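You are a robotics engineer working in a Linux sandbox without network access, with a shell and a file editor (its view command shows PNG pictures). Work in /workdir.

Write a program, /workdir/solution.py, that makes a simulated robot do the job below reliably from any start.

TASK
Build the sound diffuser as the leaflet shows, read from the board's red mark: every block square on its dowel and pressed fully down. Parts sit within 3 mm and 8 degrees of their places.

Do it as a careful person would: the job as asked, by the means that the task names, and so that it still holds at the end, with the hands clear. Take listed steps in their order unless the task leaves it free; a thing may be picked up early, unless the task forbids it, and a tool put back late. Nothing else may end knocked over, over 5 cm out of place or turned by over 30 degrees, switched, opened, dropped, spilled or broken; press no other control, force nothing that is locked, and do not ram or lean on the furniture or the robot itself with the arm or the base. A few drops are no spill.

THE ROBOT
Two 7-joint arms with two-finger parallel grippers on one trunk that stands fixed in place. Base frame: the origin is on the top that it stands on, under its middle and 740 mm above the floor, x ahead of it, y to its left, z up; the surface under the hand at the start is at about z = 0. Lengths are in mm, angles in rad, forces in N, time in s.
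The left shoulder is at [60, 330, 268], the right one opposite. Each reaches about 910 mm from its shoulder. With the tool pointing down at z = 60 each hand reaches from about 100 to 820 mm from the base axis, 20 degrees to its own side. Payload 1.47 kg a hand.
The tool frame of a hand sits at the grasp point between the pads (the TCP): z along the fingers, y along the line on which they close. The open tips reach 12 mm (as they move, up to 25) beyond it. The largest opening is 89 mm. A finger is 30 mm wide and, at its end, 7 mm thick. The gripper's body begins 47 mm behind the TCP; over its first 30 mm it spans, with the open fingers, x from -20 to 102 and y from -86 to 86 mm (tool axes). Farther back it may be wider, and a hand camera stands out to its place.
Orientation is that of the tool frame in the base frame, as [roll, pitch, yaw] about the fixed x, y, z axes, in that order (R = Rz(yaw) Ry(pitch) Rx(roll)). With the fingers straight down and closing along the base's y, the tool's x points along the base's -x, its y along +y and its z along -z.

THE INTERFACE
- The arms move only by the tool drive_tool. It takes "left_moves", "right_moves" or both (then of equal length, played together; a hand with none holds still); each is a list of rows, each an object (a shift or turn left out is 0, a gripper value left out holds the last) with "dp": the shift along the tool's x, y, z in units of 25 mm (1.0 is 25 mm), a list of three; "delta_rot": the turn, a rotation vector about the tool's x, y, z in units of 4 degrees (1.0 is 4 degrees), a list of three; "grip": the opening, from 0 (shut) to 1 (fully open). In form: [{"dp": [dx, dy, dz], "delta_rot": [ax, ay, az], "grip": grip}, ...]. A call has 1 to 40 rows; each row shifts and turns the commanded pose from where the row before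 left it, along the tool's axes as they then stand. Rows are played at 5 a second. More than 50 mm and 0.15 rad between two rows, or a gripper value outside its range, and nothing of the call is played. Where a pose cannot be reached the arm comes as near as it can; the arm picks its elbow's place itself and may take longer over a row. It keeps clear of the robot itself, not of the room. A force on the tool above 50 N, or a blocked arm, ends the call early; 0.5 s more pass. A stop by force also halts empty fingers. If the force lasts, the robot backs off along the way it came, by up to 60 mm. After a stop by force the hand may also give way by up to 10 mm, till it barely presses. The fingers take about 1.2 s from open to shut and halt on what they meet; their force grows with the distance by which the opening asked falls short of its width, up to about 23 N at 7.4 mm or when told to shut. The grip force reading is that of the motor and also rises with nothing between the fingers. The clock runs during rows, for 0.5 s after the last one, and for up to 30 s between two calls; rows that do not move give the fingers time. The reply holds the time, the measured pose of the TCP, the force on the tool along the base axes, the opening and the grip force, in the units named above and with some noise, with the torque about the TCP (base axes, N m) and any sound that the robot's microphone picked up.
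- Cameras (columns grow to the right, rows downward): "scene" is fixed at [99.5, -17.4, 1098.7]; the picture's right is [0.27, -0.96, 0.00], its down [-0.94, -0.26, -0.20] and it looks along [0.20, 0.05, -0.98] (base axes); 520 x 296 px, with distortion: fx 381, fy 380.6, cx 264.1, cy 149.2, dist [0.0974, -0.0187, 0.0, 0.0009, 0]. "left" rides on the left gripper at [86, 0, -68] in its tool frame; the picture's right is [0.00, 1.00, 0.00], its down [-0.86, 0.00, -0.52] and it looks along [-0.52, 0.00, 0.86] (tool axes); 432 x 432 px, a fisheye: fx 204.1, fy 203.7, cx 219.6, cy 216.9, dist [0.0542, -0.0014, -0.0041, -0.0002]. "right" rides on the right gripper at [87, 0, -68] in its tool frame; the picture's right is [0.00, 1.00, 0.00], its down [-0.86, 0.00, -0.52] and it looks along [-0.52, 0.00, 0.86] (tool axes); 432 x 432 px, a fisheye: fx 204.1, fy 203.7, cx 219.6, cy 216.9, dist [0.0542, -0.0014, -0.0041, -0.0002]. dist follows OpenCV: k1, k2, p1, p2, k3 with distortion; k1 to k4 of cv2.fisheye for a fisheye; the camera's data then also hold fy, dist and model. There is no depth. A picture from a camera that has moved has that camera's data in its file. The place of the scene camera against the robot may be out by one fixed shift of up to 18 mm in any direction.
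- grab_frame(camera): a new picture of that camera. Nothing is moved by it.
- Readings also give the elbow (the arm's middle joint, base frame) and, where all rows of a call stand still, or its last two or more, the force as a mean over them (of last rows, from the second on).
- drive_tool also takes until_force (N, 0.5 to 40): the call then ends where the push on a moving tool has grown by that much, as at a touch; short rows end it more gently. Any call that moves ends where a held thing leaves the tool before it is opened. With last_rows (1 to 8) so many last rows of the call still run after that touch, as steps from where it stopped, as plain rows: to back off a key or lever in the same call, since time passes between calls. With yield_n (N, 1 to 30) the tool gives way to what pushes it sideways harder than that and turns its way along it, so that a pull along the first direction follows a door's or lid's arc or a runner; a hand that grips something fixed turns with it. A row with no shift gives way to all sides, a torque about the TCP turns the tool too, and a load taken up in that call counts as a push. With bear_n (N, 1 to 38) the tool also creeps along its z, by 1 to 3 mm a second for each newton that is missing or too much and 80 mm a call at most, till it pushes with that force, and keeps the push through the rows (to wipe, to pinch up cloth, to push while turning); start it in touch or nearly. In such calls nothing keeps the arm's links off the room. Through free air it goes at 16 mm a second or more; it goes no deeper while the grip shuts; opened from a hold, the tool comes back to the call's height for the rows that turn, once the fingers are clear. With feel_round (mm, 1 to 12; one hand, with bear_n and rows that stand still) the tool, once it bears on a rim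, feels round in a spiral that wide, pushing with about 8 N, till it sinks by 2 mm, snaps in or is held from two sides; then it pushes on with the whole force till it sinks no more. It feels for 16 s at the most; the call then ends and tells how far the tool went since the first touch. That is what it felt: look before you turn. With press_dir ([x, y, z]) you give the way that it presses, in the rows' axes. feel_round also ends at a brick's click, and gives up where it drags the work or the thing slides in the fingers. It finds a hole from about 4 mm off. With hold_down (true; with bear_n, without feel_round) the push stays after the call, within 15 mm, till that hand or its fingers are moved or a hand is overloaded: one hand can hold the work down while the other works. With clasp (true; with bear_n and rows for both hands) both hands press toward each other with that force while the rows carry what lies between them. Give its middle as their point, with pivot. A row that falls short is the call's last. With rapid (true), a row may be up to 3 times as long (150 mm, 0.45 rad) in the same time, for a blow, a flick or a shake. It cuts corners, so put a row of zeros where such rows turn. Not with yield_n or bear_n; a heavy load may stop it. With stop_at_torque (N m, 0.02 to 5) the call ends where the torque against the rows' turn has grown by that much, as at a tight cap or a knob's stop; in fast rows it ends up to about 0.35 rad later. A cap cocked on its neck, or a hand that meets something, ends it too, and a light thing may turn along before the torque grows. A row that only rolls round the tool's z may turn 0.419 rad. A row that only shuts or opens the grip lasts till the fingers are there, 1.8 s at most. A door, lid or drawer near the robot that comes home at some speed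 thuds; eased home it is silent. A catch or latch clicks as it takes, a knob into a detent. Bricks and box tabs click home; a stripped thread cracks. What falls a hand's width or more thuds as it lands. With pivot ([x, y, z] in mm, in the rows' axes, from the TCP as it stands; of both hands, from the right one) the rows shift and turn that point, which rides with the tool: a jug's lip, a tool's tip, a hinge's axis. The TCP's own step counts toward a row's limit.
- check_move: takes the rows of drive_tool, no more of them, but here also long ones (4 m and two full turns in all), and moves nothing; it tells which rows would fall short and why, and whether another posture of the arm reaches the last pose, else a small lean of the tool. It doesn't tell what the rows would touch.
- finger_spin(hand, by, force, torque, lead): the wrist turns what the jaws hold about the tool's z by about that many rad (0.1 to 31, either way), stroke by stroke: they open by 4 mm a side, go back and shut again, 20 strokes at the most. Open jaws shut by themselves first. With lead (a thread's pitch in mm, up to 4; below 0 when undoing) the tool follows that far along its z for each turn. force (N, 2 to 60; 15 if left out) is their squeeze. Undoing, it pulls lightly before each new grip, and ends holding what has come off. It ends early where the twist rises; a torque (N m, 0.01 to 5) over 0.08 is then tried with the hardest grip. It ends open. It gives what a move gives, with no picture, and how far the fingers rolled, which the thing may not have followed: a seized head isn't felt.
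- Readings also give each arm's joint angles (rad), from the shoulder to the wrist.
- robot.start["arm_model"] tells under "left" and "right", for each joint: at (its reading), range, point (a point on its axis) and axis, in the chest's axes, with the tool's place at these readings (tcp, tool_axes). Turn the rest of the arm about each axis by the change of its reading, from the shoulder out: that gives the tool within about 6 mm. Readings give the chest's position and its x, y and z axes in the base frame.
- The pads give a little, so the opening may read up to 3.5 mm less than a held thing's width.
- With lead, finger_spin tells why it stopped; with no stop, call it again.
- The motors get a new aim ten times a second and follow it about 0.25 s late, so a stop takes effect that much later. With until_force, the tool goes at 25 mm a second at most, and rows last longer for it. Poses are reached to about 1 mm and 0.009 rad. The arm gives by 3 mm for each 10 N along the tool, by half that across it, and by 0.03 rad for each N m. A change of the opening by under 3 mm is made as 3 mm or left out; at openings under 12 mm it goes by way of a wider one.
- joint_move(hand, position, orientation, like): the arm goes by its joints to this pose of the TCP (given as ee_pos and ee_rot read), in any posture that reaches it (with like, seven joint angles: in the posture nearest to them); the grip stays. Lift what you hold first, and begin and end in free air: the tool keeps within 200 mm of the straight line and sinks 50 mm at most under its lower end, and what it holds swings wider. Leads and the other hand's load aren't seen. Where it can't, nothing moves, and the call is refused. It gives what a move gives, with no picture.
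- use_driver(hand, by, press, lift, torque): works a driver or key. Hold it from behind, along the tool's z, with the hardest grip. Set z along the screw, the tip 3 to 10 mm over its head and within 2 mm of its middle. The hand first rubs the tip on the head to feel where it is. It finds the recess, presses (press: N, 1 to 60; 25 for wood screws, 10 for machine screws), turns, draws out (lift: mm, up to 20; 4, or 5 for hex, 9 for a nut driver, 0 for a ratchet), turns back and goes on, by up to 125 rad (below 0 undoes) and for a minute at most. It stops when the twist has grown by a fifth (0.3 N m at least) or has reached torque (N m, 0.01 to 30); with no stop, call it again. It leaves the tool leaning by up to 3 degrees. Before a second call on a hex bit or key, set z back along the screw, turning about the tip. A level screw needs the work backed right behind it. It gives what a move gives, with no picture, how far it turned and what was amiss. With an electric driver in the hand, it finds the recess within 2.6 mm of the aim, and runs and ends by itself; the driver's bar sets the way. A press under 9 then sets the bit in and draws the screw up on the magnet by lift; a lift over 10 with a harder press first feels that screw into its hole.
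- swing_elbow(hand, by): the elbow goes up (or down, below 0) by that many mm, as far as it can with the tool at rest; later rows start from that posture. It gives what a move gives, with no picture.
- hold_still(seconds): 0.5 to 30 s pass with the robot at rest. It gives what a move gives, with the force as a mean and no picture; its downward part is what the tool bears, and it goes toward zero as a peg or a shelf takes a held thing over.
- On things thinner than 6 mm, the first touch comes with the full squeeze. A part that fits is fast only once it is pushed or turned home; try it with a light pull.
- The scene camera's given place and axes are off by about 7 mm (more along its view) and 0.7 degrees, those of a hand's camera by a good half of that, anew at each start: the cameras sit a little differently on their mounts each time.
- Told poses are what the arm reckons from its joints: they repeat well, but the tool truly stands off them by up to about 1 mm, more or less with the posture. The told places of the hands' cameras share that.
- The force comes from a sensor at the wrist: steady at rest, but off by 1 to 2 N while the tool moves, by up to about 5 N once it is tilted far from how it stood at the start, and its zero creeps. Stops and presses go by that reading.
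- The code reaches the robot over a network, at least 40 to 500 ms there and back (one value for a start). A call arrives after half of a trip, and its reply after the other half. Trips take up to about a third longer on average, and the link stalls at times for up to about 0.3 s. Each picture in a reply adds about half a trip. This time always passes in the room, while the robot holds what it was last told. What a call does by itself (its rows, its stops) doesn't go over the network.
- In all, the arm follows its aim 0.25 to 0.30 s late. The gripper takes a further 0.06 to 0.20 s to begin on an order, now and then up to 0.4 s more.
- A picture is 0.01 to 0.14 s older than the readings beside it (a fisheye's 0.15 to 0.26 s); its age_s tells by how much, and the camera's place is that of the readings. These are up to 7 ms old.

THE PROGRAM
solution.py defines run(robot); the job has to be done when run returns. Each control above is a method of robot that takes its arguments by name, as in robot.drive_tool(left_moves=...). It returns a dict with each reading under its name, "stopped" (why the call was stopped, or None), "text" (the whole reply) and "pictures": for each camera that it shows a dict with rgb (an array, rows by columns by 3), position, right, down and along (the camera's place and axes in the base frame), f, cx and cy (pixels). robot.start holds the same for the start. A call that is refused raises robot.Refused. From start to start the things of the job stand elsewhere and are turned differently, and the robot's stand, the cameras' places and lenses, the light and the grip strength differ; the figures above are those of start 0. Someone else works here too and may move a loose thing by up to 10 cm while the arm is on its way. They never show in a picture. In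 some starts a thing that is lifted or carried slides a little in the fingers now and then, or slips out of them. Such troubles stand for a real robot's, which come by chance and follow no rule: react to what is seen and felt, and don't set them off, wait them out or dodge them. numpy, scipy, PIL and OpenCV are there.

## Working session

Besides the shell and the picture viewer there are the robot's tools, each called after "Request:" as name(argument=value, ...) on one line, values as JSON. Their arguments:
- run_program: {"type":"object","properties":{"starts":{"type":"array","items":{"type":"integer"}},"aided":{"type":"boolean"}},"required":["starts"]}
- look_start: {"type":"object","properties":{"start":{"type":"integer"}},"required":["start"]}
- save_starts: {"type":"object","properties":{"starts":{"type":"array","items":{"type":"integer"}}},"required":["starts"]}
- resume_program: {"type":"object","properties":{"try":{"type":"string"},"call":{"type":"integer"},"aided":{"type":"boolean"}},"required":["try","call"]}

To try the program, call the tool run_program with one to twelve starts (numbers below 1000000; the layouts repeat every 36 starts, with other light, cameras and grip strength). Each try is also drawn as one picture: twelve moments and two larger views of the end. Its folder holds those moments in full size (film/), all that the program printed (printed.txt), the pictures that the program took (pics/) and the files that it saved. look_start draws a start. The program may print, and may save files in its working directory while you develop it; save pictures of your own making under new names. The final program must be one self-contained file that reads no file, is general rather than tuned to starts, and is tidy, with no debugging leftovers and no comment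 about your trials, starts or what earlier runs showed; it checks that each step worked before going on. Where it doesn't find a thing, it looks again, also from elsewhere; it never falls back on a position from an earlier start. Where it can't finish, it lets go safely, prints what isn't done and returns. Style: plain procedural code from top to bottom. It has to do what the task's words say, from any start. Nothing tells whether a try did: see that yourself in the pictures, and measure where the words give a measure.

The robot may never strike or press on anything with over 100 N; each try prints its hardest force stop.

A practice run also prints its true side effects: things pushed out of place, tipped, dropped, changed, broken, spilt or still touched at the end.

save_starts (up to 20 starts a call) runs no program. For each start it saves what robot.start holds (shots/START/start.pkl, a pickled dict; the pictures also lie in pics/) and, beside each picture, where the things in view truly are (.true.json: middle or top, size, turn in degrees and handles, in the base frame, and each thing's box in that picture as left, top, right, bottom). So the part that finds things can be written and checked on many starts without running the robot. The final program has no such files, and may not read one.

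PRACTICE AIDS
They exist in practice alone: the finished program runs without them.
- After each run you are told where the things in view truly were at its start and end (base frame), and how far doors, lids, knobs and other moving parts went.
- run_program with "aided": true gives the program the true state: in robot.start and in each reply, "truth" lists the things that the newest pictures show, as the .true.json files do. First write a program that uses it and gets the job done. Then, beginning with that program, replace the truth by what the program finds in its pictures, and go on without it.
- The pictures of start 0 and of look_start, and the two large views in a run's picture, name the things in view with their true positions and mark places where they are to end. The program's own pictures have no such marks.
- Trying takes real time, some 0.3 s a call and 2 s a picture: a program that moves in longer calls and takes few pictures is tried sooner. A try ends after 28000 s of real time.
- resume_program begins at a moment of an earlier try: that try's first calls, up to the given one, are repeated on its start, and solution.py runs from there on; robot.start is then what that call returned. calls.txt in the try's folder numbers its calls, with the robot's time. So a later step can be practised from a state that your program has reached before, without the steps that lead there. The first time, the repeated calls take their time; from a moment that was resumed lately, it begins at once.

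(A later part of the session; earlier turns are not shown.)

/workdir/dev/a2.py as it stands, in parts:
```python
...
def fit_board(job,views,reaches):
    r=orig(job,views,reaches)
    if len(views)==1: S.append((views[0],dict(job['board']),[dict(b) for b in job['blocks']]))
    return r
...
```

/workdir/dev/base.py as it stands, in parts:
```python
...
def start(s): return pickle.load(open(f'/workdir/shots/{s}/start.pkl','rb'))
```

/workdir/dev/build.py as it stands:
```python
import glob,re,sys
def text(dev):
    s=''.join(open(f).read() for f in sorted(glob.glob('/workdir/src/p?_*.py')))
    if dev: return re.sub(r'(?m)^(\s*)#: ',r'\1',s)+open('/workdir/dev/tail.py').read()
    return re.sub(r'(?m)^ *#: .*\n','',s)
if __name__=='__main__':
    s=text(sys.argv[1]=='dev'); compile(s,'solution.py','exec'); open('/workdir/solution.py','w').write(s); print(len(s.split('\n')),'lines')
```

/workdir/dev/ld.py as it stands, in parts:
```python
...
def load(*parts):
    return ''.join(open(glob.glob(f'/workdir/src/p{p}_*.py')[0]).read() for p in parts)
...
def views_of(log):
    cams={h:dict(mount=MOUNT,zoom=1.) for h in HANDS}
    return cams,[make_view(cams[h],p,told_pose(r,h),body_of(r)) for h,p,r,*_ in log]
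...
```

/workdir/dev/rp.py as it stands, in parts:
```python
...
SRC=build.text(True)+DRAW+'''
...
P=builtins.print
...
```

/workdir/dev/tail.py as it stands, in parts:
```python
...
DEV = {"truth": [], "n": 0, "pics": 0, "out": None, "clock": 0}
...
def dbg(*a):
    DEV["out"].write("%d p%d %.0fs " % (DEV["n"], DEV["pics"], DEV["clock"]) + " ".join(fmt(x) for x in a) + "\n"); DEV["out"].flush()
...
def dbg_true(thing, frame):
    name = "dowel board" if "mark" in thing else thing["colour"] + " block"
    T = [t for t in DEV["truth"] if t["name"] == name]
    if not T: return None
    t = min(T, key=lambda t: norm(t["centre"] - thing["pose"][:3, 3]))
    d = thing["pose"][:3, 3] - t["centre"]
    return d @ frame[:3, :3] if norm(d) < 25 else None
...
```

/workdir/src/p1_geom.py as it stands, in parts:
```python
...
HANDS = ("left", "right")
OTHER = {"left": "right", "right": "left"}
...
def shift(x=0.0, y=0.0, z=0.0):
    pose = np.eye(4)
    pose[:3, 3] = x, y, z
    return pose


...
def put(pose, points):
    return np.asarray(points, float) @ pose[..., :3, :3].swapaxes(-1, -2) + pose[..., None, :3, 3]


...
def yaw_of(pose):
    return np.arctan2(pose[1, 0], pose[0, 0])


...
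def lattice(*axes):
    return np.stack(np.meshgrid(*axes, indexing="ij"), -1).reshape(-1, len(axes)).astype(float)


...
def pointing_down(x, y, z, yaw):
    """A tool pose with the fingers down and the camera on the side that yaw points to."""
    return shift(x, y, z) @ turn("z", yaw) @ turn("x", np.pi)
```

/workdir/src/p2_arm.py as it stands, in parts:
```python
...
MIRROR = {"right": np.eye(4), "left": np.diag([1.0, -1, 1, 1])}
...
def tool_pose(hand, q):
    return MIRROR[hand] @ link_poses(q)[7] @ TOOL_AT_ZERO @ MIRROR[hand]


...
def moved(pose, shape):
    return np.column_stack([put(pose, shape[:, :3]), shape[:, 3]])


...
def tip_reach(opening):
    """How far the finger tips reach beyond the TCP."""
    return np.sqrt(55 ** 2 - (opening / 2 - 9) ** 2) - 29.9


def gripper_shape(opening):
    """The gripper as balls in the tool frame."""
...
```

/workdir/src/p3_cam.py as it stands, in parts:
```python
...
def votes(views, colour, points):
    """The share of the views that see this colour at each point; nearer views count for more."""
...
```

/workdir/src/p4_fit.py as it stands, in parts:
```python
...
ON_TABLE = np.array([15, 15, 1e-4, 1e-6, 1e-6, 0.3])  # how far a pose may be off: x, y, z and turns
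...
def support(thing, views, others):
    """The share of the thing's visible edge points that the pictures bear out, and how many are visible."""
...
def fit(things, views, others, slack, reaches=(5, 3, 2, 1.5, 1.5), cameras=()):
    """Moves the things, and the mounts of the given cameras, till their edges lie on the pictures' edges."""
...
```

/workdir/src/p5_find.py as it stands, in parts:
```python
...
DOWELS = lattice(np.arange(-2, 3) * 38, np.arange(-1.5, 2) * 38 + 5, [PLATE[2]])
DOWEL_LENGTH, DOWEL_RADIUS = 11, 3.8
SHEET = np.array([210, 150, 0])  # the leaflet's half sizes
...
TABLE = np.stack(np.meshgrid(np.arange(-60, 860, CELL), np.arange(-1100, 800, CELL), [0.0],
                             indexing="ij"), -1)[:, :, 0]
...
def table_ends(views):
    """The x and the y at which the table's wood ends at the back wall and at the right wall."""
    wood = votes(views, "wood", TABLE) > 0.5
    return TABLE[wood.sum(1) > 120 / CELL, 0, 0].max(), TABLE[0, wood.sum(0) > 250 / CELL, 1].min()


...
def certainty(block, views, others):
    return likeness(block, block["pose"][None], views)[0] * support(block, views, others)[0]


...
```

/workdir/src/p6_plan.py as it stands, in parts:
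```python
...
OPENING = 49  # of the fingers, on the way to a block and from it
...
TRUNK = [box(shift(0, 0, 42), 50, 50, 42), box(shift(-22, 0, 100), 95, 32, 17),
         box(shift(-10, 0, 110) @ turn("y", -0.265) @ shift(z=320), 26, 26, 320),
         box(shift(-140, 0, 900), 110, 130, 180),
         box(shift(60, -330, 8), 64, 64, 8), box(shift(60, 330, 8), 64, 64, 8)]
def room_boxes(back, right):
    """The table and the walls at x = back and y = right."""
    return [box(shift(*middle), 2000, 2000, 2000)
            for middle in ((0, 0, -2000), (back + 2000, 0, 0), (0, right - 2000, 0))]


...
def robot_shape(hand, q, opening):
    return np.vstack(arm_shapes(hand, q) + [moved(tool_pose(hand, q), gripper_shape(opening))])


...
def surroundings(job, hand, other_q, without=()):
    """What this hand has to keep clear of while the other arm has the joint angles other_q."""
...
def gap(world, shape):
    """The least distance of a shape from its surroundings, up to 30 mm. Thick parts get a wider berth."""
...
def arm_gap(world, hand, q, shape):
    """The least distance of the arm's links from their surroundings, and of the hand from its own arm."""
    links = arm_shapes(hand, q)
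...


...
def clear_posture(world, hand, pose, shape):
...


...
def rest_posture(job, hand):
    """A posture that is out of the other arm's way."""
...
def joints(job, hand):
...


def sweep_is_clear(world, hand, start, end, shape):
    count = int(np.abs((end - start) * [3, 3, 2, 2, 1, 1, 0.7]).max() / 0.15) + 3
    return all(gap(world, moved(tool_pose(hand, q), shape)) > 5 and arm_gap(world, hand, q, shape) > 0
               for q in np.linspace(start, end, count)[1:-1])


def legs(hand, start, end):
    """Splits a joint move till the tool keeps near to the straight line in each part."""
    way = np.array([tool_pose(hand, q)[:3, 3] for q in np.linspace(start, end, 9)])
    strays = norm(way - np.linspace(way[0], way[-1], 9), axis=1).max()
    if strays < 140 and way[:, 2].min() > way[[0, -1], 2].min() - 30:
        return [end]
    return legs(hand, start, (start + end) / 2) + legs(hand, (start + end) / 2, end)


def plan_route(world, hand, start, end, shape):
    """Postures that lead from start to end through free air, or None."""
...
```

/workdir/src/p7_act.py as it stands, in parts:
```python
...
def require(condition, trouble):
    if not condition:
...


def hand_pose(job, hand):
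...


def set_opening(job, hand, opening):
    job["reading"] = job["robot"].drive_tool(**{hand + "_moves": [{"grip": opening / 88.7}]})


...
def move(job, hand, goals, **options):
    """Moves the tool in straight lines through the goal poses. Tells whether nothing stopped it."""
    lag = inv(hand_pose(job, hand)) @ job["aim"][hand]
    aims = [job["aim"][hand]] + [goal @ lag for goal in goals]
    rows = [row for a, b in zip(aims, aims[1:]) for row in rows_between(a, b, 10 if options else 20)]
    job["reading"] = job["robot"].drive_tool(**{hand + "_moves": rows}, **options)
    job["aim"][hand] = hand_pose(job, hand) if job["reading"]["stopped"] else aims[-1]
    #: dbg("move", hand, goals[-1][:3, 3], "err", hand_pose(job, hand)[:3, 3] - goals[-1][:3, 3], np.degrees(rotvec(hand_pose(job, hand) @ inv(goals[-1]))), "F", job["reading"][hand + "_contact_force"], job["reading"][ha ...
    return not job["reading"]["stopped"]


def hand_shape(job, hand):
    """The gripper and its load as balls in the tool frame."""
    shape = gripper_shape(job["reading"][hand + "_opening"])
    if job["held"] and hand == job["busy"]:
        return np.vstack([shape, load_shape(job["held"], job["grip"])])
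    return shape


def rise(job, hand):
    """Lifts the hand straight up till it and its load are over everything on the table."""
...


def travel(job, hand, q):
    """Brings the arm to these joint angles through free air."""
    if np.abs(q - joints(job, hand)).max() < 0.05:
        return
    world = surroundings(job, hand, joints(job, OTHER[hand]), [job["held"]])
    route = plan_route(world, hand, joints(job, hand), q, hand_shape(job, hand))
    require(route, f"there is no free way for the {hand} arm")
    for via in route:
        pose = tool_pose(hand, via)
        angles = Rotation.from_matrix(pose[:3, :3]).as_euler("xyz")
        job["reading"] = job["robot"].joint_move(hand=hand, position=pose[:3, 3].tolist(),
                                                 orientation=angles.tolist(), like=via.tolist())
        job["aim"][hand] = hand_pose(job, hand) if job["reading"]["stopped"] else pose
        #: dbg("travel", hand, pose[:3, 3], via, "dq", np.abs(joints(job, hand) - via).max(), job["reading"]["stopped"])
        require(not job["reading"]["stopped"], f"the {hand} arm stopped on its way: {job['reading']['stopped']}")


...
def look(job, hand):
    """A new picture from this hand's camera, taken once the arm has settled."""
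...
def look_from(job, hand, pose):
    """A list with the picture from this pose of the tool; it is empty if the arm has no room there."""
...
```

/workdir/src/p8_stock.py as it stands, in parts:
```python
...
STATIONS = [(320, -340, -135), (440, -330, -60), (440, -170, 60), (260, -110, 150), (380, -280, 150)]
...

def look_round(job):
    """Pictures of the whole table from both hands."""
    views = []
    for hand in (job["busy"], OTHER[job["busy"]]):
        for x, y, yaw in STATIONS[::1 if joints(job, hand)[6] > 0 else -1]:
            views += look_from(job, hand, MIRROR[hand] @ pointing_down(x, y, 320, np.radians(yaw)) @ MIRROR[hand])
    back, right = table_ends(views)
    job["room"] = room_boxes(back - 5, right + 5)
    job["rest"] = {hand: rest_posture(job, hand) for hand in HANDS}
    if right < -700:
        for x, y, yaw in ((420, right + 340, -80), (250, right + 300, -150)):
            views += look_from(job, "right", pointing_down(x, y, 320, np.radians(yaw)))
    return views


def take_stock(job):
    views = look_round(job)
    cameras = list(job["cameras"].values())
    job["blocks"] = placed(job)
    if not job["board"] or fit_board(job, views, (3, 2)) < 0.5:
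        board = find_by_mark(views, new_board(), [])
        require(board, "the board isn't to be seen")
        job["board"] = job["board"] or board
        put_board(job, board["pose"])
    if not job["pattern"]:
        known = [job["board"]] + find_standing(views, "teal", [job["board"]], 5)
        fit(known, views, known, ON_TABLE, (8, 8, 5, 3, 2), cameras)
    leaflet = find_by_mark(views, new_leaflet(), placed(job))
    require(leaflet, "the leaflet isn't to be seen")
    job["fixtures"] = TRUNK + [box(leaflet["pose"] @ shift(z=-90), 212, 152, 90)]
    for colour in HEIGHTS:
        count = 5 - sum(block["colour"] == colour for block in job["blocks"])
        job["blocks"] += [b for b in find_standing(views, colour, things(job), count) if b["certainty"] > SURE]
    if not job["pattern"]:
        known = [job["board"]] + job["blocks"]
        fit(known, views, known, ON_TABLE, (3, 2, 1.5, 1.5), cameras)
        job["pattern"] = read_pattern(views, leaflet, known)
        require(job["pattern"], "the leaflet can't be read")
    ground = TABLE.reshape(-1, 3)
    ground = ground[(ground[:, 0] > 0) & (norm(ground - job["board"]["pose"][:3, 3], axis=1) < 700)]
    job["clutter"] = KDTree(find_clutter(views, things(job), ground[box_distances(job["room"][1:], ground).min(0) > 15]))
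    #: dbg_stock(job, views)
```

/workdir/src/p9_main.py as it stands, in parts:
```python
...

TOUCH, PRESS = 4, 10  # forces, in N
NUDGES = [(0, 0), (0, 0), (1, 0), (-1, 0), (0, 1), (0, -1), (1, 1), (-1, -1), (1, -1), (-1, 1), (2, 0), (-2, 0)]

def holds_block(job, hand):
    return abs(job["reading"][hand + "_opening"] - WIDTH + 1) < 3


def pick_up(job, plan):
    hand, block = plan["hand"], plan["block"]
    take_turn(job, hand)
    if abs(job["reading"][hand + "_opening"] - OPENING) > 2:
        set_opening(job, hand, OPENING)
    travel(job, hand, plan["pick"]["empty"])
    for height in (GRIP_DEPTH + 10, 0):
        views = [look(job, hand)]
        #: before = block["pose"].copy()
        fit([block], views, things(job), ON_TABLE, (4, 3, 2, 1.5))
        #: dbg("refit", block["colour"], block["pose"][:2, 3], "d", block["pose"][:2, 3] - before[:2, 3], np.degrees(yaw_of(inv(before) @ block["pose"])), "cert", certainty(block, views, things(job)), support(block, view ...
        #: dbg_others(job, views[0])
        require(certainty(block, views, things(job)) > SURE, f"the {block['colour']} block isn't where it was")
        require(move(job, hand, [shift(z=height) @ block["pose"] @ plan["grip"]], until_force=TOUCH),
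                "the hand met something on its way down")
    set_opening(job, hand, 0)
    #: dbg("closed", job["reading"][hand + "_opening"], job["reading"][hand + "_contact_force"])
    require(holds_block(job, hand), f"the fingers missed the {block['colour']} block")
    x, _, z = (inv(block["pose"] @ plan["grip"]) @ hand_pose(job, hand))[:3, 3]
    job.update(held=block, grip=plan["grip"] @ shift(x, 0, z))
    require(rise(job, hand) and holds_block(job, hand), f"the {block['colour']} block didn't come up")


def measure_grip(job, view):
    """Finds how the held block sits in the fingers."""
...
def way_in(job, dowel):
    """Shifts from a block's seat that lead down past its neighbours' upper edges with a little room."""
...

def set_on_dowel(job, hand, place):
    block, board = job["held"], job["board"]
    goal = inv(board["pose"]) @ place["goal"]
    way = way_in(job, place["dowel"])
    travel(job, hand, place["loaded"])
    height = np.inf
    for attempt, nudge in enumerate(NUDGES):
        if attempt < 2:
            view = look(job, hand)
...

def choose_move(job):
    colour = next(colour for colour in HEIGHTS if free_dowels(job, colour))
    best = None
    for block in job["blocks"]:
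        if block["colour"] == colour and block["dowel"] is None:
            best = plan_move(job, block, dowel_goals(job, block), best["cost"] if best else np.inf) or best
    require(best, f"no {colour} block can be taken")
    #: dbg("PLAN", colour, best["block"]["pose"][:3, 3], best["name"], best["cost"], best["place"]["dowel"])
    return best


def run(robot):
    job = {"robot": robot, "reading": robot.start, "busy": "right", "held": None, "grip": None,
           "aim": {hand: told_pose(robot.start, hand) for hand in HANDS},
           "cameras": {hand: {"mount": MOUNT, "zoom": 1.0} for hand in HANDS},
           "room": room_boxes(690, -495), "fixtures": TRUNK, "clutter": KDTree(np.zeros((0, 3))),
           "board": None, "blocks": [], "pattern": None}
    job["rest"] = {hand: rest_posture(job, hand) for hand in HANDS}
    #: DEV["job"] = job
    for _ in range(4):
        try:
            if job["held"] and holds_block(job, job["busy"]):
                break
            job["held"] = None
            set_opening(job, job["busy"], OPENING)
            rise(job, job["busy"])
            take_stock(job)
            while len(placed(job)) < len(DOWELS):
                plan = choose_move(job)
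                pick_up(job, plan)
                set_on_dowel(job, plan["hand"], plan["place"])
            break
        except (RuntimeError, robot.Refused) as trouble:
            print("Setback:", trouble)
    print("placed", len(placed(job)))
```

```bash
cd /workdir && cat > dev/ed.py <<'E'
import glob
def path(n): return glob.glob(f'/workdir/src/p{n}_*.py')[0] if isinstance(n,int) else n
def sub(n,old,new):
    s=open(path(n)).read(); assert s.count(old)==1,(s.count(old),old); open(path(n),'w').write(s.replace(old,new))
def between(n,a,b,new):
    s=open(path(n)).read(); i=s.index(a); j=s.index(b,i+1) if b else len(s); open(path(n),'w').write(s[:i]+new+s[j:])
E
cd dev && python3 - <<'E'
from ed import *
between(6,'def sweep_is_clear','def legs','''def clearance(world, hand, q, shape):
    return min(gap(world, moved(tool_pose(hand, q), shape)) - 5, arm_gap(world, hand, q, shape))


def sweep_is_clear(world, hand, start, end, shape):
    """Whether the joint move is free; one that begins within the margins may come no closer."""
    least = np.clip(clearance(world, hand, start, shape) - 1, -15, 0)
    count = int(np.abs((end - start) * [3, 3, 2, 2, 1, 1, 0.7]).max() / 0.15) + 3
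    return all(clearance(world, hand, q, shape) > least for q in np.linspace(start, end, count)[1:-1])


''')
sub(6,'''        pose = tool_pose(hand, via)
        if pose[0, 3] < 0 or gap(world, moved(pose, shape)) < 15 or arm_gap(world, hand, via, shape) < 10:
''','''        if tool_pose(hand, via)[0, 3] < 0 or clearance(world, hand, via, shape) < 10:
''')
between(8,'def look_round','def take_stock','''def note_walls(job, views):
    """Puts the walls where the table is seen to end. Returns the y of the right one."""
    back, right = table_ends(views)
    arm = robot_shape("right", joints(job, "right"), OPENING)
    back, right = max(back - 5, (arm[:, 0] + arm[:, 3]).max()), min(right + 5, (arm[:, 1] - arm[:, 3]).min())
    job["room"] = room_boxes(back, right)
    job["rest"] = {hand: rest_posture(job, hand) for hand in HANDS}
    #: dbg("WALLS", back, right)
    return right


def look_round(job):
    """Pictures of the whole table from both hands."""
    views = []
    for hand in (job["busy"], OTHER[job["busy"]]):
        for x, y, yaw in STATIONS[::1 if joints(job, hand)[6] > 0 else -1]:
            views += look_from(job, hand, MIRROR[hand] @ pointing_down(x, y, 320, np.radians(yaw)) @ MIRROR[hand])
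    right = note_walls(job, views)
    if right < -700:
        for x, y, yaw in ((420, right + 340, -80), (250, right + 300, -150)):
            views += look_from(job, "right", pointing_down(x, y, 320, np.radians(yaw)))
        note_walls(job, views)
    return views


''')
sub(7,'''def set_opening(job, hand, opening):
    job["reading"] = job["robot"].drive_tool(**{hand + "_moves": [{"grip": opening / 88.7}]})
''','''def drive(job, hand, rows, **options):
    job["reading"] = job["robot"].drive_tool(**{hand + "_moves": rows}, **options)
    job["snaps"] += "snap" in (job["reading"].get("heard") or "")


def set_opening(job, hand, opening):
    if abs(job["reading"][hand + "_opening"] - opening) > 2:
        drive(job, hand, [{"grip": opening / 88.7}])
''')
sub(7,'''    job["reading"] = job["robot"].drive_tool(**{hand + "_moves": rows}, **options)
    job["aim"]''','''    drive(job, hand, rows, **options)
    job["aim"]''')
sub(7,'''job["reading"][hand + "_wrist_torque"], job["reading"]["stopped"])''','''bool(job["reading"]["stopped"]))''')
sub(7,'''def hand_shape''','''def bear_down(job, hand, force, **options):
    """Pushes straight down with this force."""
    down = -hand_pose(job, hand)[2, :3]
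    #: before = hand_pose(job, hand)
    drive(job, hand, [{"dp": [0, 0, 0]}] * 8, bear_n=force, press_dir=down.tolist(), **options)
    job["aim"][hand] = hand_pose(job, hand)
    #: dbg("bear", force, (inv(before) @ hand_pose(job, hand))[:3, 3], "F", job["reading"][hand + "_contact_force"], job["reading"][hand + "_wrist_torque"])


def hand_shape''')
between(9,'TOUCH, PRESS','def holds_block','''TOUCH, FEEL, PRESSES = 4, 11, (29, 37)  # forces, in N


''')
sub(9,'''    if abs(job["reading"][hand + "_opening"] - OPENING) > 2:
        set_opening(job, hand, OPENING)
''','''    set_opening(job, hand, OPENING)
''')
between(9,'def set_on_dowel','def choose_move','''def sight(job, hand):
    """Measures the held block and the board in one picture."""
    view = look(job, hand)
    measure_grip(job, view)
    #: board = job["board"]; before = board["pose"].copy()
    share = fit_board(job, [view], (4, 3, 2, 1.5))
    #: dbg("board d", board["pose"][:2, 3] - before[:2, 3], np.degrees(yaw_of(inv(before) @ board["pose"])), share, "true block", dbg_true(job["held"], view["tool"]), "board", dbg_true(board, view["tool"]))
    require(share > 0.4, "the board isn't where it was")


def thread_on(job, hand, goal, way):
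    """Lowers the held block along the way to its goal on the board, feeling round wherever it rests on a rim.

    Tells whether it got down onto its dowel.
    """
    board = job["board"]["pose"]
    move(job, hand, [board @ step @ goal @ job["grip"] for step in way], until_force=TOUCH)
    for _ in range(5):
        require(holds_block(job, hand), f"the {job['held']['colour']} block slipped from the fingers")
        #: dbg("INSERT", job["held"]["colour"], _, "off", (inv(board @ goal @ job["grip"]) @ hand_pose(job, hand))[:3, 3], [s[2, 3] - 5 for s in way[:-1:2]])
        if (inv(board @ goal) @ hand_pose(job, hand) @ inv(job["grip"]))[2, 3] < 5:
            return True
        bear_down(job, hand, FEEL, feel_round=4)
    return False


def press_home(job, hand, block):
    """Presses on the middle of the block's top with shut fingers till it is heard to snap home."""
    pose, snaps = hand_pose(job, hand), job["snaps"]
    tips = put(pose, gripper_shape(0)[:, :3])
    way = block["pose"][:3, 3] + [0, 0, block["half"][2] + 5] - tips[tips[:, 2] < tips[:, 2].min() + 2].mean(0)
    over = shift(*way) @ pose
    move(job, hand, [shift(z=way[2]) @ pose, over])
    set_opening(job, hand, 0)
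    for force in PRESSES:
        if job["snaps"] == snaps:
            bear_down(job, hand, force)


def set_on_dowel(job, hand, place):
    block, board = job["held"], job["board"]
    goal = inv(board["pose"]) @ place["goal"]
    way = way_in(job, place["dowel"])
    travel(job, hand, place["loaded"])
    sight(job, hand)
    job["snaps"] = 0
    for _ in range(3):
        above = board["pose"] @ shift(z=3) @ way[0] @ goal @ job["grip"]
        require(move(job, hand, [above], until_force=2 * TOUCH), "the hand met something over the board")
        sight(job, hand)
        if thread_on(job, hand, goal, way):
            break
    else:
        raise RuntimeError(f"the {block['colour']} block doesn't go onto its dowel")
    set_opening(job, hand, OPENING)
    block.update(dowel=place["dowel"], pose=board["pose"] @ goal)
    job["held"] = None
    if not job["snaps"]:
        press_home(job, hand, block)
    rise(job, hand)
    views = [look(job, hand)]
    fit_board(job, views, (3, 2, 1.5))
    seen = dict(block)
    others = [b for b in job["blocks"] if b is not block]
    fit([seen], views, others, ON_TABLE, (3, 2, 1.5))
    #: dbg("SEATED", block["colour"], "snaps", job["snaps"], seen["pose"][:3, 3] - block["pose"][:3, 3], np.degrees(yaw_of(inv(block["pose"]) @ seen["pose"])), certainty(seen, views, others), support(seen, views, others), "true", dbg_true(block, np.eye(4)))


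''')
sub(9,'''"room": room_boxes(690, -495), ''','''"snaps": 0, ''')
sub(9,'''    job["rest"] = {hand: rest_posture(job, hand) for hand in HANDS}
''','''    note_walls(job, [look(job, hand) for hand in HANDS])
''')
sub(5,'DOWEL_LENGTH, DOWEL_RADIUS = 11, 3.8','DOWEL_LENGTH, DOWEL_RADIUS = 11, 3.5')
sub(9,"pose, snaps = hand_pose(job, hand), job[\"snaps\"]\n    tips = put(pose, gripper_shape(0)[:, :3])","pose, snaps = hand_pose(job, hand), job[\"snaps\"]\n    tips = put(pose, lattice((-14, 0, 14), [0], [tip_reach(0)]))")
E
cat > a3.py <<'E'
from rp import *
exec(SRC); DEV['out']=open('/dev/null','w')
for s in range(36):
    r=pickle.load(open(f'/workdir/shots/{s}/start.pkl','rb'))
    job=dict(reading=r,fixtures=TRUNK,clutter=KDTree(np.zeros((0,3))),board=None,blocks=[])
    cams,V=views_of([(h,r['pictures'][h],r) for h in HANDS]); note_walls(job,V)
    h='right'; w=surroundings(job,h,job['rest']['left']); q0=joints(job,h); sh=gripper_shape(88)
    out=[]
    for x,y,yaw in STATIONS[::1 if q0[6]>0 else -1]:
        q=clear_posture(w,h,pointing_down(x,y,320,np.radians(yaw)),sh)
        if q is None: out.append('x'); continue
        rt=plan_route(w,h,q0,q,sh); out.append(rt and len(rt))
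        if not rt: out.append(np.array([arm_gap(w,h,p,sh) for p in np.linspace(q0,q,6)]).round())
        q0=q
    wl=surroundings(job,'left',joints(job,h)); rt=plan_route(wl,'left',joints(job,'left'),job['rest']['left'],sh)
    P(s,np.array(table_ends(V)),*out,rt and len(rt),end=' | ')
E
python3 a3.py; python3 build.py dev
```

```text
0 [ 748. -540.] 1 1 1 1 1 1 | 1 [ 748. -732.] 1 1 1 1 1 1 | 2 [ 748. -740.] 1 1 1 1 1 1 | 3 [ 744. -636.] 1 1 1 1 1 1 | 4 [ 748. -492.] 2 1 1 1 1 1 | 5 [ 748. -856.] 1 1 1 1 1 2 | 6 [ 752. -940.] 1 1 1 1 1 2 | 7 [ 696. -896.] 1 1 1 1 1 2 | 8 [ 756. -944.] 1 1 1 1 1 2 | 9 [ 748. -544.] 1 1 1 1 1 1 | 10 [ 760. -648.] 1 1 1 1 1 1 | 11 [ 748. -544.] 1 1 1 1 1 1 | 12 [ 752. -548.] 1 1 1 1 1 1 | 13 [ 744. -548.] 1 1 1 1 1 1 | 14 [ 748. -548.] 1 1 1 1 1 1 | 15 [ 748. -496.] 1 1 1 1 1 1 | 16 [ 752. -648.] 1 1 1 1 1 1 | 17 [ 736. -648.] 1 1 1 1 1 1 | 18 [ 752. -644.] 1 1 1 1 1 1 | 19 [ 748. -496.] 1 1 1 1 1 1 | 20 [ 756. -848.] 1 1 1 1 1 2 | 21 [ 736. -748.] 1 1 1 1 1 2 | 22 [ 836. -592.] 2 1 1 1 1 1 | 23 [ 752. -636.] 1 1 1 1 1 1 | 24 [ 748. -544.] 1 1 1 1 1 1 | 25 [ 748. -944.] 1 1 1 1 1 1 | 26 [ 752. -656.] 1 1 1 1 1 1 | 27 [ 744. -628.] 1 1 1 1 1 1 | 28 [ 752. -532.] 1 1 1 1 1 1 | 29 [ 748. -752.] 1 1 1 1 1 1 | 30 [  756. -1044.] 1 1 1 1 1 2 | 31 [ 756. -640.] 1 1 1 1 1 1 | 32 [ 748. -540.] 1 1 1 1 1 1 | 33 [ 748. -552.] 1 1 1 1 1 1 | 34 [ 752. -548.] 1 1 1 1 1 1 | 35 [ 752. -644.] 1 1 1 1 1 1 | 1171 lines
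```

```bash
cd /workdir/dev && python3 - <<'E'
from ed import *
sub(5,'''    wood = votes(views, "wood", TABLE) > 0.5
''','''    patches = ndimage.label(ndimage.binary_opening(votes(views, "wood", TABLE) > 0.5, iterations=2))[0]
    wood = patches == np.bincount(patches[patches > 0]).argmax()
''')
E
python3 a3.py | tr '|' '\n' | grep -E "^ (22|5|4|17) " | tr '\n' '|'; python3 build.py dev
```

```text
 4 [ 748. -492.] 2 1 1 1 1 1 | 5 [ 744. -856.] 1 1 1 1 1 2 | 17 [ 736. -648.] 1 1 1 1 1 1 | 22 [ 704. -592.] 2 1 1 1 1 1 |1172 lines
```

Request:
run_program(starts=[36,37,38,39,40,41], aided=true)

```text
start 36: the program ran to its end; ended at 442 s after 268 calls; force stops 0; side effects: none; picture: runs/013_start36/film.png
truly, at the start (base frame, mm): dowel board middle [331.0, 82.0, 16.0], turned -84.0 degrees; beige block middle [439.0, 353.0, 15.0], turned 44.0 degrees; beige block middle [494.0, 15.0, 15.0], turned 16.0 degrees; beige block middle [169.0, 303.0, 15.0], turned -36.0 degrees; beige block middle [288.0, -99.0, 15.0], turned -153.0 degrees; beige block middle [167.0, -156.0, 15.0], turned 56.0 degrees; teal block middle [89.0, 97.0, 28.0], turned 2.0 degrees; teal block middle [345.0, -238.0, 28.0], turned -167.0 degrees; teal block middle [299.0, 453.0, 28.0], turned 77.0 degrees; teal block middle [316.0, 380.0, 28.0], turned 79.0 degrees; teal block middle [469.0, 250.0, 28.0], turned -61.0 degrees; brown block middle [508.0, -273.0, 40.0], turned -7.0 degrees; brown block middle [389.0, -91.0, 40.0], turned 141.0 degrees; brown block middle [358.0, 254.0, 40.0], turned 16.0 degrees; brown block middle [429.0, -276.0, 40.0], turned 54.0 degrees; brown block middle [480.0, -124.0, 40.0], turned -123.0 degrees
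truly, at the end (base frame, mm): dowel board middle [331.0, 82.0, 16.0], turned -84.0 degrees; beige block middle [283.0, 39.0, 36.0], turned 96.0 degrees; beige block middle [310.0, 156.0, 36.0], turned 96.0 degrees; beige block middle [169.0, 303.0, 15.0], turned -36.0 degrees; beige block middle [355.0, 85.0, 36.0], turned -174.0 degrees; beige block middle [389.0, 126.0, 36.0], turned 6.0 degrees; teal block middle [89.0, 97.0, 28.0], turned 2.0 degrees; teal block middle [345.0, -238.0, 28.0], turned -167.0 degrees; teal block middle [299.0, 453.0, 28.0], turned 77.0 degrees; teal block middle [316.0, 380.0, 28.0], turned 79.0 degrees; teal block middle [469.0, 250.0, 28.0], turned -61.0 degrees; brown block middle [508.0, -273.0, 40.0], turned -7.0 degrees; brown block middle [389.0, -91.0, 40.0], turned 141.0 degrees; brown block middle [358.0, 254.0, 40.0], turned 16.0 degrees; brown block middle [429.0, -276.0, 40.0], turned 54.0 degrees; brown block middle [480.0, -124.0, 40.0], turned -123.0 degrees
[69] Setback: the beige block isn't where it was
[184] Setback: the fingers missed the beige block
[226] Setback: the fingers missed the beige block
[268] Setback: the fingers missed the beige block
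[268] placed 4
clock 442 real 375

start 37: the program ran to its end; ended at 381 s after 185 calls; force stops 0; side effects: df teal4 is still touched; picture: runs/013_start37/film.png
truly, at the start (base frame, mm): dowel board middle [356.0, -159.0, 16.0], turned -92.0 degrees; beige block middle [466.0, 113.0, 15.0], turned 40.0 degrees; beige block middle [473.0, -444.0, 15.0], turned 14.0 degrees; beige block middle [372.0, 11.0, 15.0], turned 101.0 degrees; beige block middle [179.0, -178.0, 15.0], turned 150.0 degrees; beige block middle [211.0, -265.0, 15.0], turned 38.0 degrees; teal block middle [338.0, 229.0, 28.0], turned 85.0 degrees; teal block middle [298.0, -325.0, 28.0], turned -95.0 degrees; teal block middle [202.0, -84.0, 28.0], turned 106.0 degrees; teal block middle [287.0, 149.0, 28.0], turned 171.0 degrees; teal block middle [251.0, 5.0, 28.0], turned 89.0 degrees; brown block middle [109.0, -184.0, 40.0], turned -51.0 degrees; brown block middle [466.0, 4.0, 40.0], turned 157.0 degrees; brown block middle [556.0, -414.0, 40.0], turned -22.0 degrees; brown block middle [183.0, -445.0, 40.0], turned -169.0 degrees; brown block middle [250.0, -436.0, 40.0], turned 118.0 degrees
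truly, at the end (base frame, mm): dowel board middle [349.0, -150.0, 16.0], turned -93.0 degrees; beige block middle [413.0, -115.0, 37.0], turned -2.0 degrees; beige block middle [296.0, -185.0, 36.0], turned 176.0 degrees; beige block middle [370.0, -227.0, 36.0], turned 73.0 degrees; beige block middle [339.0, -73.0, 36.0], turned 87.0 degrees; beige block middle [373.0, -151.0, 36.0], turned -3.0 degrees; teal block middle [338.0, 229.0, 28.0], turned 85.0 degrees; teal block middle [298.0, -325.0, 28.0], turned -95.0 degrees; teal block middle [202.0, -84.0, 28.0], turned 106.0 degrees; teal block middle [287.0, 149.0, 28.0], turned 171.0 degrees; teal block middle [378.0, -81.0, 177.0], turned 88.0 degrees; brown block middle [109.0, -184.0, 40.0], turned -51.0 degrees; brown block middle [466.0, 4.0, 40.0], turned 157.0 degrees; brown block middle [556.0, -414.0, 40.0], turned -22.0 degrees; brown block middle [183.0, -445.0, 40.0], turned -169.0 degrees; brown block middle [250.0, -436.0, 40.0], turned 118.0 degrees
[185] Setback: the board isn't where it was
[185] placed 5
clock 380 real 314

start 38: the program ran to its end; ended at 628 s after 312 calls; force stops 0; side effects: df brown2 is still touched; picture: runs/013_start38/film.png
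truly, at the start (base frame, mm): dowel board middle [343.0, -140.0, 16.0], turned -90.0 degrees; beige block middle [410.0, -300.0, 15.0], turned 13.0 degrees; beige block middle [484.0, -141.0, 15.0], turned 148.0 degrees; beige block middle [389.0, 253.0, 15.0], turned 101.0 degrees; beige block middle [196.0, -246.0, 15.0], turned 75.0 degrees; beige block middle [162.0, -103.0, 15.0], turned -154.0 degrees; teal block middle [393.0, 136.0, 28.0], turned -132.0 degrees; teal block middle [199.0, -449.0, 28.0], turned 118.0 degrees; teal block middle [194.0, -39.0, 28.0], turned 175.0 degrees; teal block middle [270.0, 54.0, 28.0], turned -116.0 degrees; teal block middle [275.0, 172.0, 28.0], turned 67.0 degrees; brown block middle [364.0, -409.0, 40.0], turned 167.0 degrees; brown block middle [161.0, 232.0, 40.0], turned 162.0 degrees; brown block middle [335.0, -317.0, 40.0], turned 141.0 degrees; brown block middle [119.0, -232.0, 40.0], turned -128.0 degrees; brown block middle [260.0, -425.0, 40.0], turned -5.0 degrees
truly, at the end (base frame, mm): dowel board middle [328.0, -161.0, 16.0], turned -89.0 degrees; beige block middle [390.0, -122.0, 36.0], turned 1.0 degrees; beige block middle [277.0, -199.0, 36.0], turned 91.0 degrees; beige block middle [352.0, -160.0, 36.0], turned 91.0 degrees; beige block middle [353.0, -236.0, 37.0], turned 91.0 degrees; beige block middle [313.0, -85.0, 36.0], turned -179.0 degrees; teal block middle [501.0, -289.0, 19.0], turned -56.0 degrees; teal block middle [315.0, -237.0, 49.0], turned 91.0 degrees; teal block middle [351.0, -84.0, 49.0], turned -179.0 degrees; teal block middle [276.0, -123.0, 49.0], turned -89.0 degrees; teal block middle [314.0, -161.0, 49.0], turned 1.0 degrees; brown block middle [364.0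, -409.0, 40.0], turned 167.0 degrees; brown block middle [161.0, 232.0, 40.0], turned 162.0 degrees; brown block middle [406.0, -63.0, 190.0], turned 180.0 degrees; brown block middle [119.0, -232.0, 40.0], turned -128.0 degrees; brown block middle [260.0, -425.0, 40.0], turned -5.0 degrees
[312] Setback: the board isn't where it was
[312] placed 10
clock 627 real 472

start 39: the program ran to its end; ended at 631 s after 390 calls; force stops 0; side effects: df brown2 is still touched; df brown4 is still touched; picture: runs/013_start39/film.png
truly, at the start (base frame, mm): dowel board middle [266.0, -14.0, 16.0], turned 0.0 degrees; beige block middle [569.0, 249.0, 15.0], turned 76.0 degrees; beige block middle [492.0, -163.0, 15.0], turned -156.0 degrees; beige block middle [446.0, 186.0, 15.0], turned -91.0 degrees; beige block middle [435.0, -240.0, 15.0], turned 94.0 degrees; beige block middle [247.0, -174.0, 15.0], turned -161.0 degrees; teal block middle [80.0, 236.0, 28.0], turned -89.0 degrees; teal block middle [382.0, -162.0, 28.0], turned 155.0 degrees; teal block middle [147.0, 144.0, 28.0], turned -40.0 degrees; teal block middle [302.0, 295.0, 28.0], turned 169.0 degrees; teal block middle [295.0, 167.0, 28.0], turned 114.0 degrees; brown block middle [608.0, -333.0, 40.0], turned 144.0 degrees; brown block middle [393.0, 301.0, 40.0], turned -90.0 degrees; brown block middle [473.0, -329.0, 40.0], turned 83.0 degrees; brown block middle [288.0, -425.0, 40.0], turned -60.0 degrees; brown block middle [253.0, -266.0, 40.0], turned -169.0 degrees
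truly, at the end (base frame, mm): dowel board middle [238.0, 564.0, 280.0], turned 137.0 degrees; beige block middle [165.0, 599.0, 298.0], turned 136.0 degrees; beige block middle [245.0, 628.0, 300.0], turned 46.0 degrees; beige block middle [302.0, 522.0, 303.0], turned -43.0 degrees; beige block middle [221.0, 547.0, 300.0], turned -133.0 degrees; beige block middle [222.0, 493.0, 300.0], turned -44.0 degrees; teal block middle [191.0, 626.0, 311.0], turned 47.0 degrees; teal block middle [300.0, 576.0, 315.0], turned -43.0 degrees; teal block middle [167.0, 545.0, 310.0], turned 137.0 degrees; teal block middle [246.0, 574.0, 313.0], turned -134.0 degrees; teal block middle [276.0, 495.0, 314.0], turned -133.0 degrees; brown block middle [608.0, -333.0, 40.0], turned 144.0 degrees; brown block middle [249.0, 467.0, 326.0], turned -43.0 degrees; brown block middle [266.0, -65.0, 190.0], turned 90.0 degrees; brown block middle [288.0, -425.0, 40.0], turned -60.0 degrees; brown block middle [273.0, 549.0, 327.0], turned -44.0 degrees
[69] Setback: the beige block isn't where it was
[390] Setback: the board isn't where it was
[390] placed 12
clock 631 real 557

start 40: the program ran to its end; ended at 295 s after 175 calls; force stops 0; side effects: none; picture: runs/013_start40/film.png
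truly, at the start (base frame, mm): dowel board middle [362.0, 103.0, 16.0], turned -90.0 degrees; beige block middle [470.0, 416.0, 15.0], turned 88.0 degrees; beige block middle [350.0, -117.0, 15.0], turned 89.0 degrees; beige block middle [219.0, 283.0, 15.0], turned -103.0 degrees; beige block middle [404.0, -51.0, 15.0], turned -171.0 degrees; beige block middle [333.0, -308.0, 15.0], turned 59.0 degrees; teal block middle [422.0, 266.0, 28.0], turned 43.0 degrees; teal block middle [214.0, -26.0, 28.0], turned 130.0 degrees; teal block middle [553.0, 397.0, 28.0], turned 132.0 degrees; teal block middle [210.0, 436.0, 28.0], turned -36.0 degrees; teal block middle [150.0, 376.0, 28.0], turned 128.0 degrees; brown block middle [162.0, 172.0, 40.0], turned -29.0 degrees; brown block middle [326.0, 396.0, 40.0], turned -58.0 degrees; brown block middle [213.0, 79.0, 40.0], turned 29.0 degrees; brown block middle [110.0, -89.0, 40.0], turned 149.0 degrees; brown block middle [286.0, -92.0, 40.0], turned -164.0 degrees
truly, at the end (base frame, mm): dowel board middle [362.0, 103.0, 16.0], turned -90.0 degrees; beige block middle [470.0, 416.0, 15.0], turned 88.0 degrees; beige block middle [350.0, -117.0, 15.0], turned 89.0 degrees; beige block middle [219.0, 283.0, 15.0], turned -103.0 degrees; beige block middle [404.0, -51.0, 15.0], turned -171.0 degrees; beige block middle [258.0, -286.0, 15.0], turned 57.0 degrees; teal block middle [422.0, 266.0, 28.0], turned 43.0 degrees; teal block middle [214.0, -26.0, 28.0], turned 130.0 degrees; teal block middle [553.0, 397.0, 28.0], turned 132.0 degrees; teal block middle [210.0, 436.0, 28.0], turned -36.0 degrees; teal block middle [150.0, 376.0, 28.0], turned 128.0 degrees; brown block middle [162.0, 172.0, 40.0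], turned -29.0 degrees; brown block middle [326.0, 396.0, 40.0], turned -58.0 degrees; brown block middle [213.0, 79.0, 40.0], turned 29.0 degrees; brown block middle [110.0, -89.0, 40.0], turned 149.0 degrees; brown block middle [286.0, -92.0, 40.0], turned -164.0 degrees
[44] Setback: the beige block isn't where it was
[89] Setback: the beige block isn't where it was
[130] Setback: the beige block isn't where it was
[175] Setback: the beige block isn't where it was
[175] placed 0
clock 295 real 214

start 41: the program ran to its end; ended at 336 s after 245 calls; force stops 0; side effects: none; picture: runs/013_start41/film.png
truly, at the start (base frame, mm): dowel board middle [343.0, -340.0, 16.0], turned -90.0 degrees; beige block middle [123.0, -255.0, 15.0], turned -168.0 degrees; beige block middle [390.0, -763.0, 15.0], turned -127.0 degrees; beige block middle [434.0, 2.0, 15.0], turned -127.0 degrees; beige block middle [432.0, -546.0, 15.0], turned 158.0 degrees; beige block middle [280.0, -638.0, 15.0], turned 2.0 degrees; teal block middle [355.0, -119.0, 28.0], turned -118.0 degrees; teal block middle [178.0, -524.0, 28.0], turned 62.0 degrees; teal block middle [158.0, -435.0, 28.0], turned -141.0 degrees; teal block middle [259.0, -142.0, 28.0], turned 170.0 degrees; teal block middle [487.0, -461.0, 28.0], turned 139.0 degrees; brown block middle [50.0, -616.0, 40.0], turned 162.0 degrees; brown block middle [153.0, -92.0, 40.0], turned 31.0 degrees; brown block middle [93.0, -537.0, 40.0], turned -146.0 degrees; brown block middle [315.0, -526.0, 40.0], turned 91.0 degrees; brown block middle [280.0, -766.0, 40.0], turned 39.0 degrees
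truly, at the end (base frame, mm): dowel board middle [343.0, -340.0, 16.0], turned -90.0 degrees; beige block middle [123.0, -255.0, 15.0], turned -168.0 degrees; beige block middle [390.0, -763.0, 15.0], turned -127.0 degrees; beige block middle [405.0, -302.0, 36.0], turned 180.0 degrees; beige block middle [329.0, -264.0, 36.0], turned -180.0 degrees; beige block middle [367.0, -340.0, 36.0], turned 90.0 degrees; teal block middle [355.0, -119.0, 28.0], turned -118.0 degrees; teal block middle [178.0, -524.0, 28.0], turned 62.0 degrees; teal block middle [158.0, -435.0, 28.0], turned -141.0 degrees; teal block middle [259.0, -142.0, 28.0], turned 170.0 degrees; teal block middle [487.0, -461.0, 28.0], turned 139.0 degrees; brown block middle [50.0, -616.0, 40.0], turned 162.0 degrees; brown block middle [153.0, -92.0, 40.0], turned 31.0 degrees; brown block middle [93.0, -537.0, 40.0], turned -146.0 degrees; brown block middle [315.0, -526.0, 40.0], turned 91.0 degrees; brown block middle [280.0, -766.0, 40.0], turned 39.0 degrees
[113] Setback: no beige block can be taken
[156] Setback: no beige block can be taken
[203] Setback: no beige block can be taken
[245] Setback: no beige block can be taken
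[245] placed 3
clock 336 real 281
```

```bash
cd /workdir && cat > dev/d.sh <<'E'
#!/bin/bash
# d.sh run from to [width]
awk -v a=$2 -v b=$3 '$1>=a && $1<=b' /workdir/runs/$1*/dbg.txt | grep -v " others \|  cam \|WALLS" | sed 's/; the commanded pose.*//; s/the force on the tool changed by as much as was asked/touch/' | cut -c1-${4:-175}
E
chmod +x dev/d.sh; dev/d.sh 013_start39 362 380; echo; dev/d.sh 013_start36 176 184; echo; grep -h refit runs/013_start40/dbg.txt | cut -c1-150
```

```text
363 p82 573s grip d [-0.05 0.36 -0.02] [0.03 0.78 -0.14] cert 0.39 (0.92 76)
363 p82 573s board d [-0.28 0.29] -0.10 0.80 true block [-0.45 0.89 -0.52] board [-0.05 -0.10 5.50]
364 p82 577s move left [228.13 -28.89 168.16] err [-0.13 -0.11 -0.56] [0.14 0.17 0.09] F (0.40 0.00 -0.40) False
366 p83 578s grip d [0.17 -0.02 -0.11] [0.02 0.06 -0.03] cert 0.41 (0.93 76)
366 p83 578s board d [0.05 -0.37] 0.06 0.84 true block [-0.78 0.60 -0.04] board [0.41 -0.17 5.49]
367 p83 581s   text: stopped in row 10 (left hand): touch
367 p83 581s move left [228.54 -29.52 99.05] err [0.46 0.22 14.65] [0.02 0.27 -0.06] F (0.30 -0.20 -0.80) True
367 p83 581s INSERT brown 0 off [-0.35 -0.45 -8.64] (55.00 30.00 11.00)
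368 p83 599s   text: the left tool went since the first touch: [-6.9, 3.1, -0.7]
368 p83 599s bear 11 [-2.35 6.86 8.27] F (5.80 -7.40 4.50) (-0.47 -0.19 -0.02)
368 p83 599s INSERT brown 1 off [-2.72 6.45 -0.40] (55.00 30.00 11.00)
370 p83 602s move left [228.04 -27.60 130.35] err [-2.54 6.10 -6.85] [1.57 1.07 0.10] F (0.60 0.10 0.00) False
372 p83 606s   text: heard: snap
372 p83 606s bear 29 [3.17 0.31 9.42] F (-5.40 5.40 24.00) (0.09 0.27 -0.02)
373 p83 607s move left [225.00 -24.70 172.81] err [0.60 2.80 -12.01] [0.30 0.62 -0.01] F (0.70 -0.30 -9.30) False
375 p84 608s SEATED brown snaps 1 [0.75 0.78 0.00] -1.95 0.00 (0.40 43) true None
375 p84 608s PLAN brown [473.32 -329.52 40.00] (right 1) 0.44 8
376 p84 611s travel left [419.69 267.91 273.80] [0.12 -0.38 0.04 2.28 0.02 1.24 -0.25] dq 0.01 None
377 p84 613s travel left [269.01 545.21 380.00] [-0.80 -0.58 0.00 2.13 0.00 1.59 0.00] dq 0.03 None
379 p84 617s travel right [473.32 -329.52 170.87] [0.00 -0.11 0.00 2.34 0.00 0.92 -1.46] dq 0.02 None

177 p44 303s travel left [172.12 309.18 175.43] [-0.44 -0.87 -0.01 2.89 0.27 1.67 0.44] dq 0.01 None
179 p45 304s refit beige [168.29 303.01] d [1.02 0.43] 0.31 cert 0.31 (0.85 54) true [-0.34 -0.58 0.24]
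180 p45 308s move left [173.10 309.63 68.49] err [-1.00 -0.33 45.01] [0.19 0.07 -0.29] F (0.60 0.60 0.70) False
182 p46 309s refit beige [168.23 302.69] d [-0.05 -0.32] -0.02 cert 0.23 (0.83 54) true [-0.58 -0.43 0.40]
183 p46 310s move left [173.05 309.31 38.49] err [-1.25 0.19 74.21] [0.19 0.07 -0.27] F (0.40 0.70 0.80) False
184 p46 312s closed 0.00 (0.30 0.60 0.60)
184 p46 312s PRINT Setback: the fingers missed the beige block

41 p13 67s refit beige [332.63 -307.77] d [0.57 -0.25] -0.44 cert 0.36 (0.83 54) true [0.01 -0.44 -0.00]
44 p14 74s refit beige [332.68 -308.36] d [0.06 -0.59] -1.33 cert 0.00 (0.04 54) true None
86 p25 139s refit beige [257.49 -286.17] d [-0.17 0.56] -0.92 cert 0.29 (0.80 54) true [0.41 0.35 0.00]
89 p26 146s refit beige [257.59 -285.54] d [0.09 0.63] -0.15 cert 0.12 (0.80 54) true [-0.17 0.60 -0.00]
127 p37 210s refit beige [257.40 -286.46] d [-0.13 0.02] -2.25 cert 0.41 (0.98 54) true [-0.27 0.70 -0.00]
130 p38 218s refit beige [256.84 -286.69] d [-0.56 -0.23] 0.13 cert 0.07 (0.80 54) true [-0.58 1.22 0.01]
172 p49 288s refit beige [257.00 -286.57] d [-0.67 0.00] -1.18 cert 0.37 (0.96 54) true [-0.55 1.01 0.00]
175 p50 295s refit beige [256.77 -286.47] d [-0.23 0.10] 0.03 cert 0.06 (0.72 54) true [-0.78 1.06 -0.01]
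```

```bash
cd /workdir && grep -hE "INSERT|SEATED| bear |heard|PLAN" runs/013_start37/dbg.txt | sed 's/; the commanded pose.*//' | cut -c1-130
```

```text
45 p14 72s PLAN beige [179.21 -177.44 15.00] (right 8) 1.94 1
62 p18 112s INSERT beige 0 off [-0.42 -0.02 -1.72] (11.00)
66 p18 120s bear 29 [2.17 -0.54 4.04] F (-9.40 -8.20 27.70) (-0.24 -0.07 -0.12)
67 p18 122s   text: heard: snap
67 p18 122s bear 37 [-0.45 -0.57 0.91] F (-13.60 -8.60 35.80) (-0.25 -0.01 -0.16)
70 p19 126s SEATED beige snaps 1 [0.02 0.24 0.00] -0.88 0.46 (0.98 54) true [0.30 0.25 0.00]
70 p19 126s PLAN beige [466.73 113.26 15.00] (left 11) 2.13 7
88 p23 163s INSERT beige 0 off [-2.06 -0.53 -8.49] (11.00)
89 p23 172s bear 11 [-1.03 4.93 7.34] F (0.80 0.00 1.00) (0.00 0.05 0.00)
89 p23 172s INSERT beige 1 off [-3.07 4.37 -1.12] (11.00)
93 p23 179s bear 29 [2.49 -1.19 3.00] F (-9.00 11.40 29.60) (-0.02 0.35 -0.16)
94 p23 182s bear 37 [0.04 0.00 0.20] F (-11.10 14.20 37.90) (-0.05 0.42 -0.14)
97 p24 185s SEATED beige snaps 0 [-1.03 1.44 0.00] 0.00 0.44 (1.00 54) true [1.23 -0.05 -1.00]
97 p24 185s PLAN beige [210.56 -264.97 15.00] (right 8) 3.64 10
116 p28 227s INSERT beige 0 off [-0.34 0.05 -1.82] (30.00 11.00)
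120 p28 235s bear 29 [2.16 -0.15 3.20] F (-10.30 -6.20 28.60) (-0.15 -0.06 -0.02)
121 p28 237s   text: heard: snap
121 p28 237s bear 37 [-0.25 0.01 1.18] F (-13.40 -7.40 37.00) (-0.25 0.01 -0.03)
124 p29 241s SEATED beige snaps 1 [0.12 -0.34 0.00] -0.75 0.42 (0.87 54) true [0.18 0.42 0.00]
124 p29 241s PLAN beige [473.13 -444.62 15.00] (right 19) 4.12 12
141 p33 278s INSERT beige 0 off [-3.77 -0.35 -9.72] (11.00)
142 p33 281s   text: the right tool went since the first touch: [-0.2, -0.2, -8.6] | heard: snap | stopped in row 8 (right hand): 
142 p33 281s bear 11 [3.28 0.22 9.39] F (0.20 -0.10 -0.10) (-0.09 0.01 -0.02)
142 p33 281s INSERT beige 1 off [-0.54 -0.13 -0.31] (11.00)
146 p34 286s SEATED beige snaps 1 [-0.35 -0.19 0.00] -1.07 0.50 (0.98 54) true [0.89 1.17 0.00]
146 p34 286s PLAN beige [371.95 11.25 15.00] (left 11) 6.03 18
165 p38 328s INSERT beige 0 off [-1.70 -0.36 -8.79] (11.00)
166 p38 346s bear 11 [-6.55 -7.41 9.38] F (-4.30 3.60 9.90) (0.04 0.18 0.00)
166 p38 346s INSERT beige 1 off [-8.26 -7.78 0.57] (11.00)
169 p38 352s   text: heard: snap | stopped in row 1 (left hand): the held thing left the tool
172 p39 355s SEATED beige snaps 1 [-1.02 1.01 0.00] 3.43 0.01 (0.15 54) true [3.74 -5.96 0.00]
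172 p39 355s PLAN teal [250.93 5.22 27.50] (left 3) 0.08 2
```

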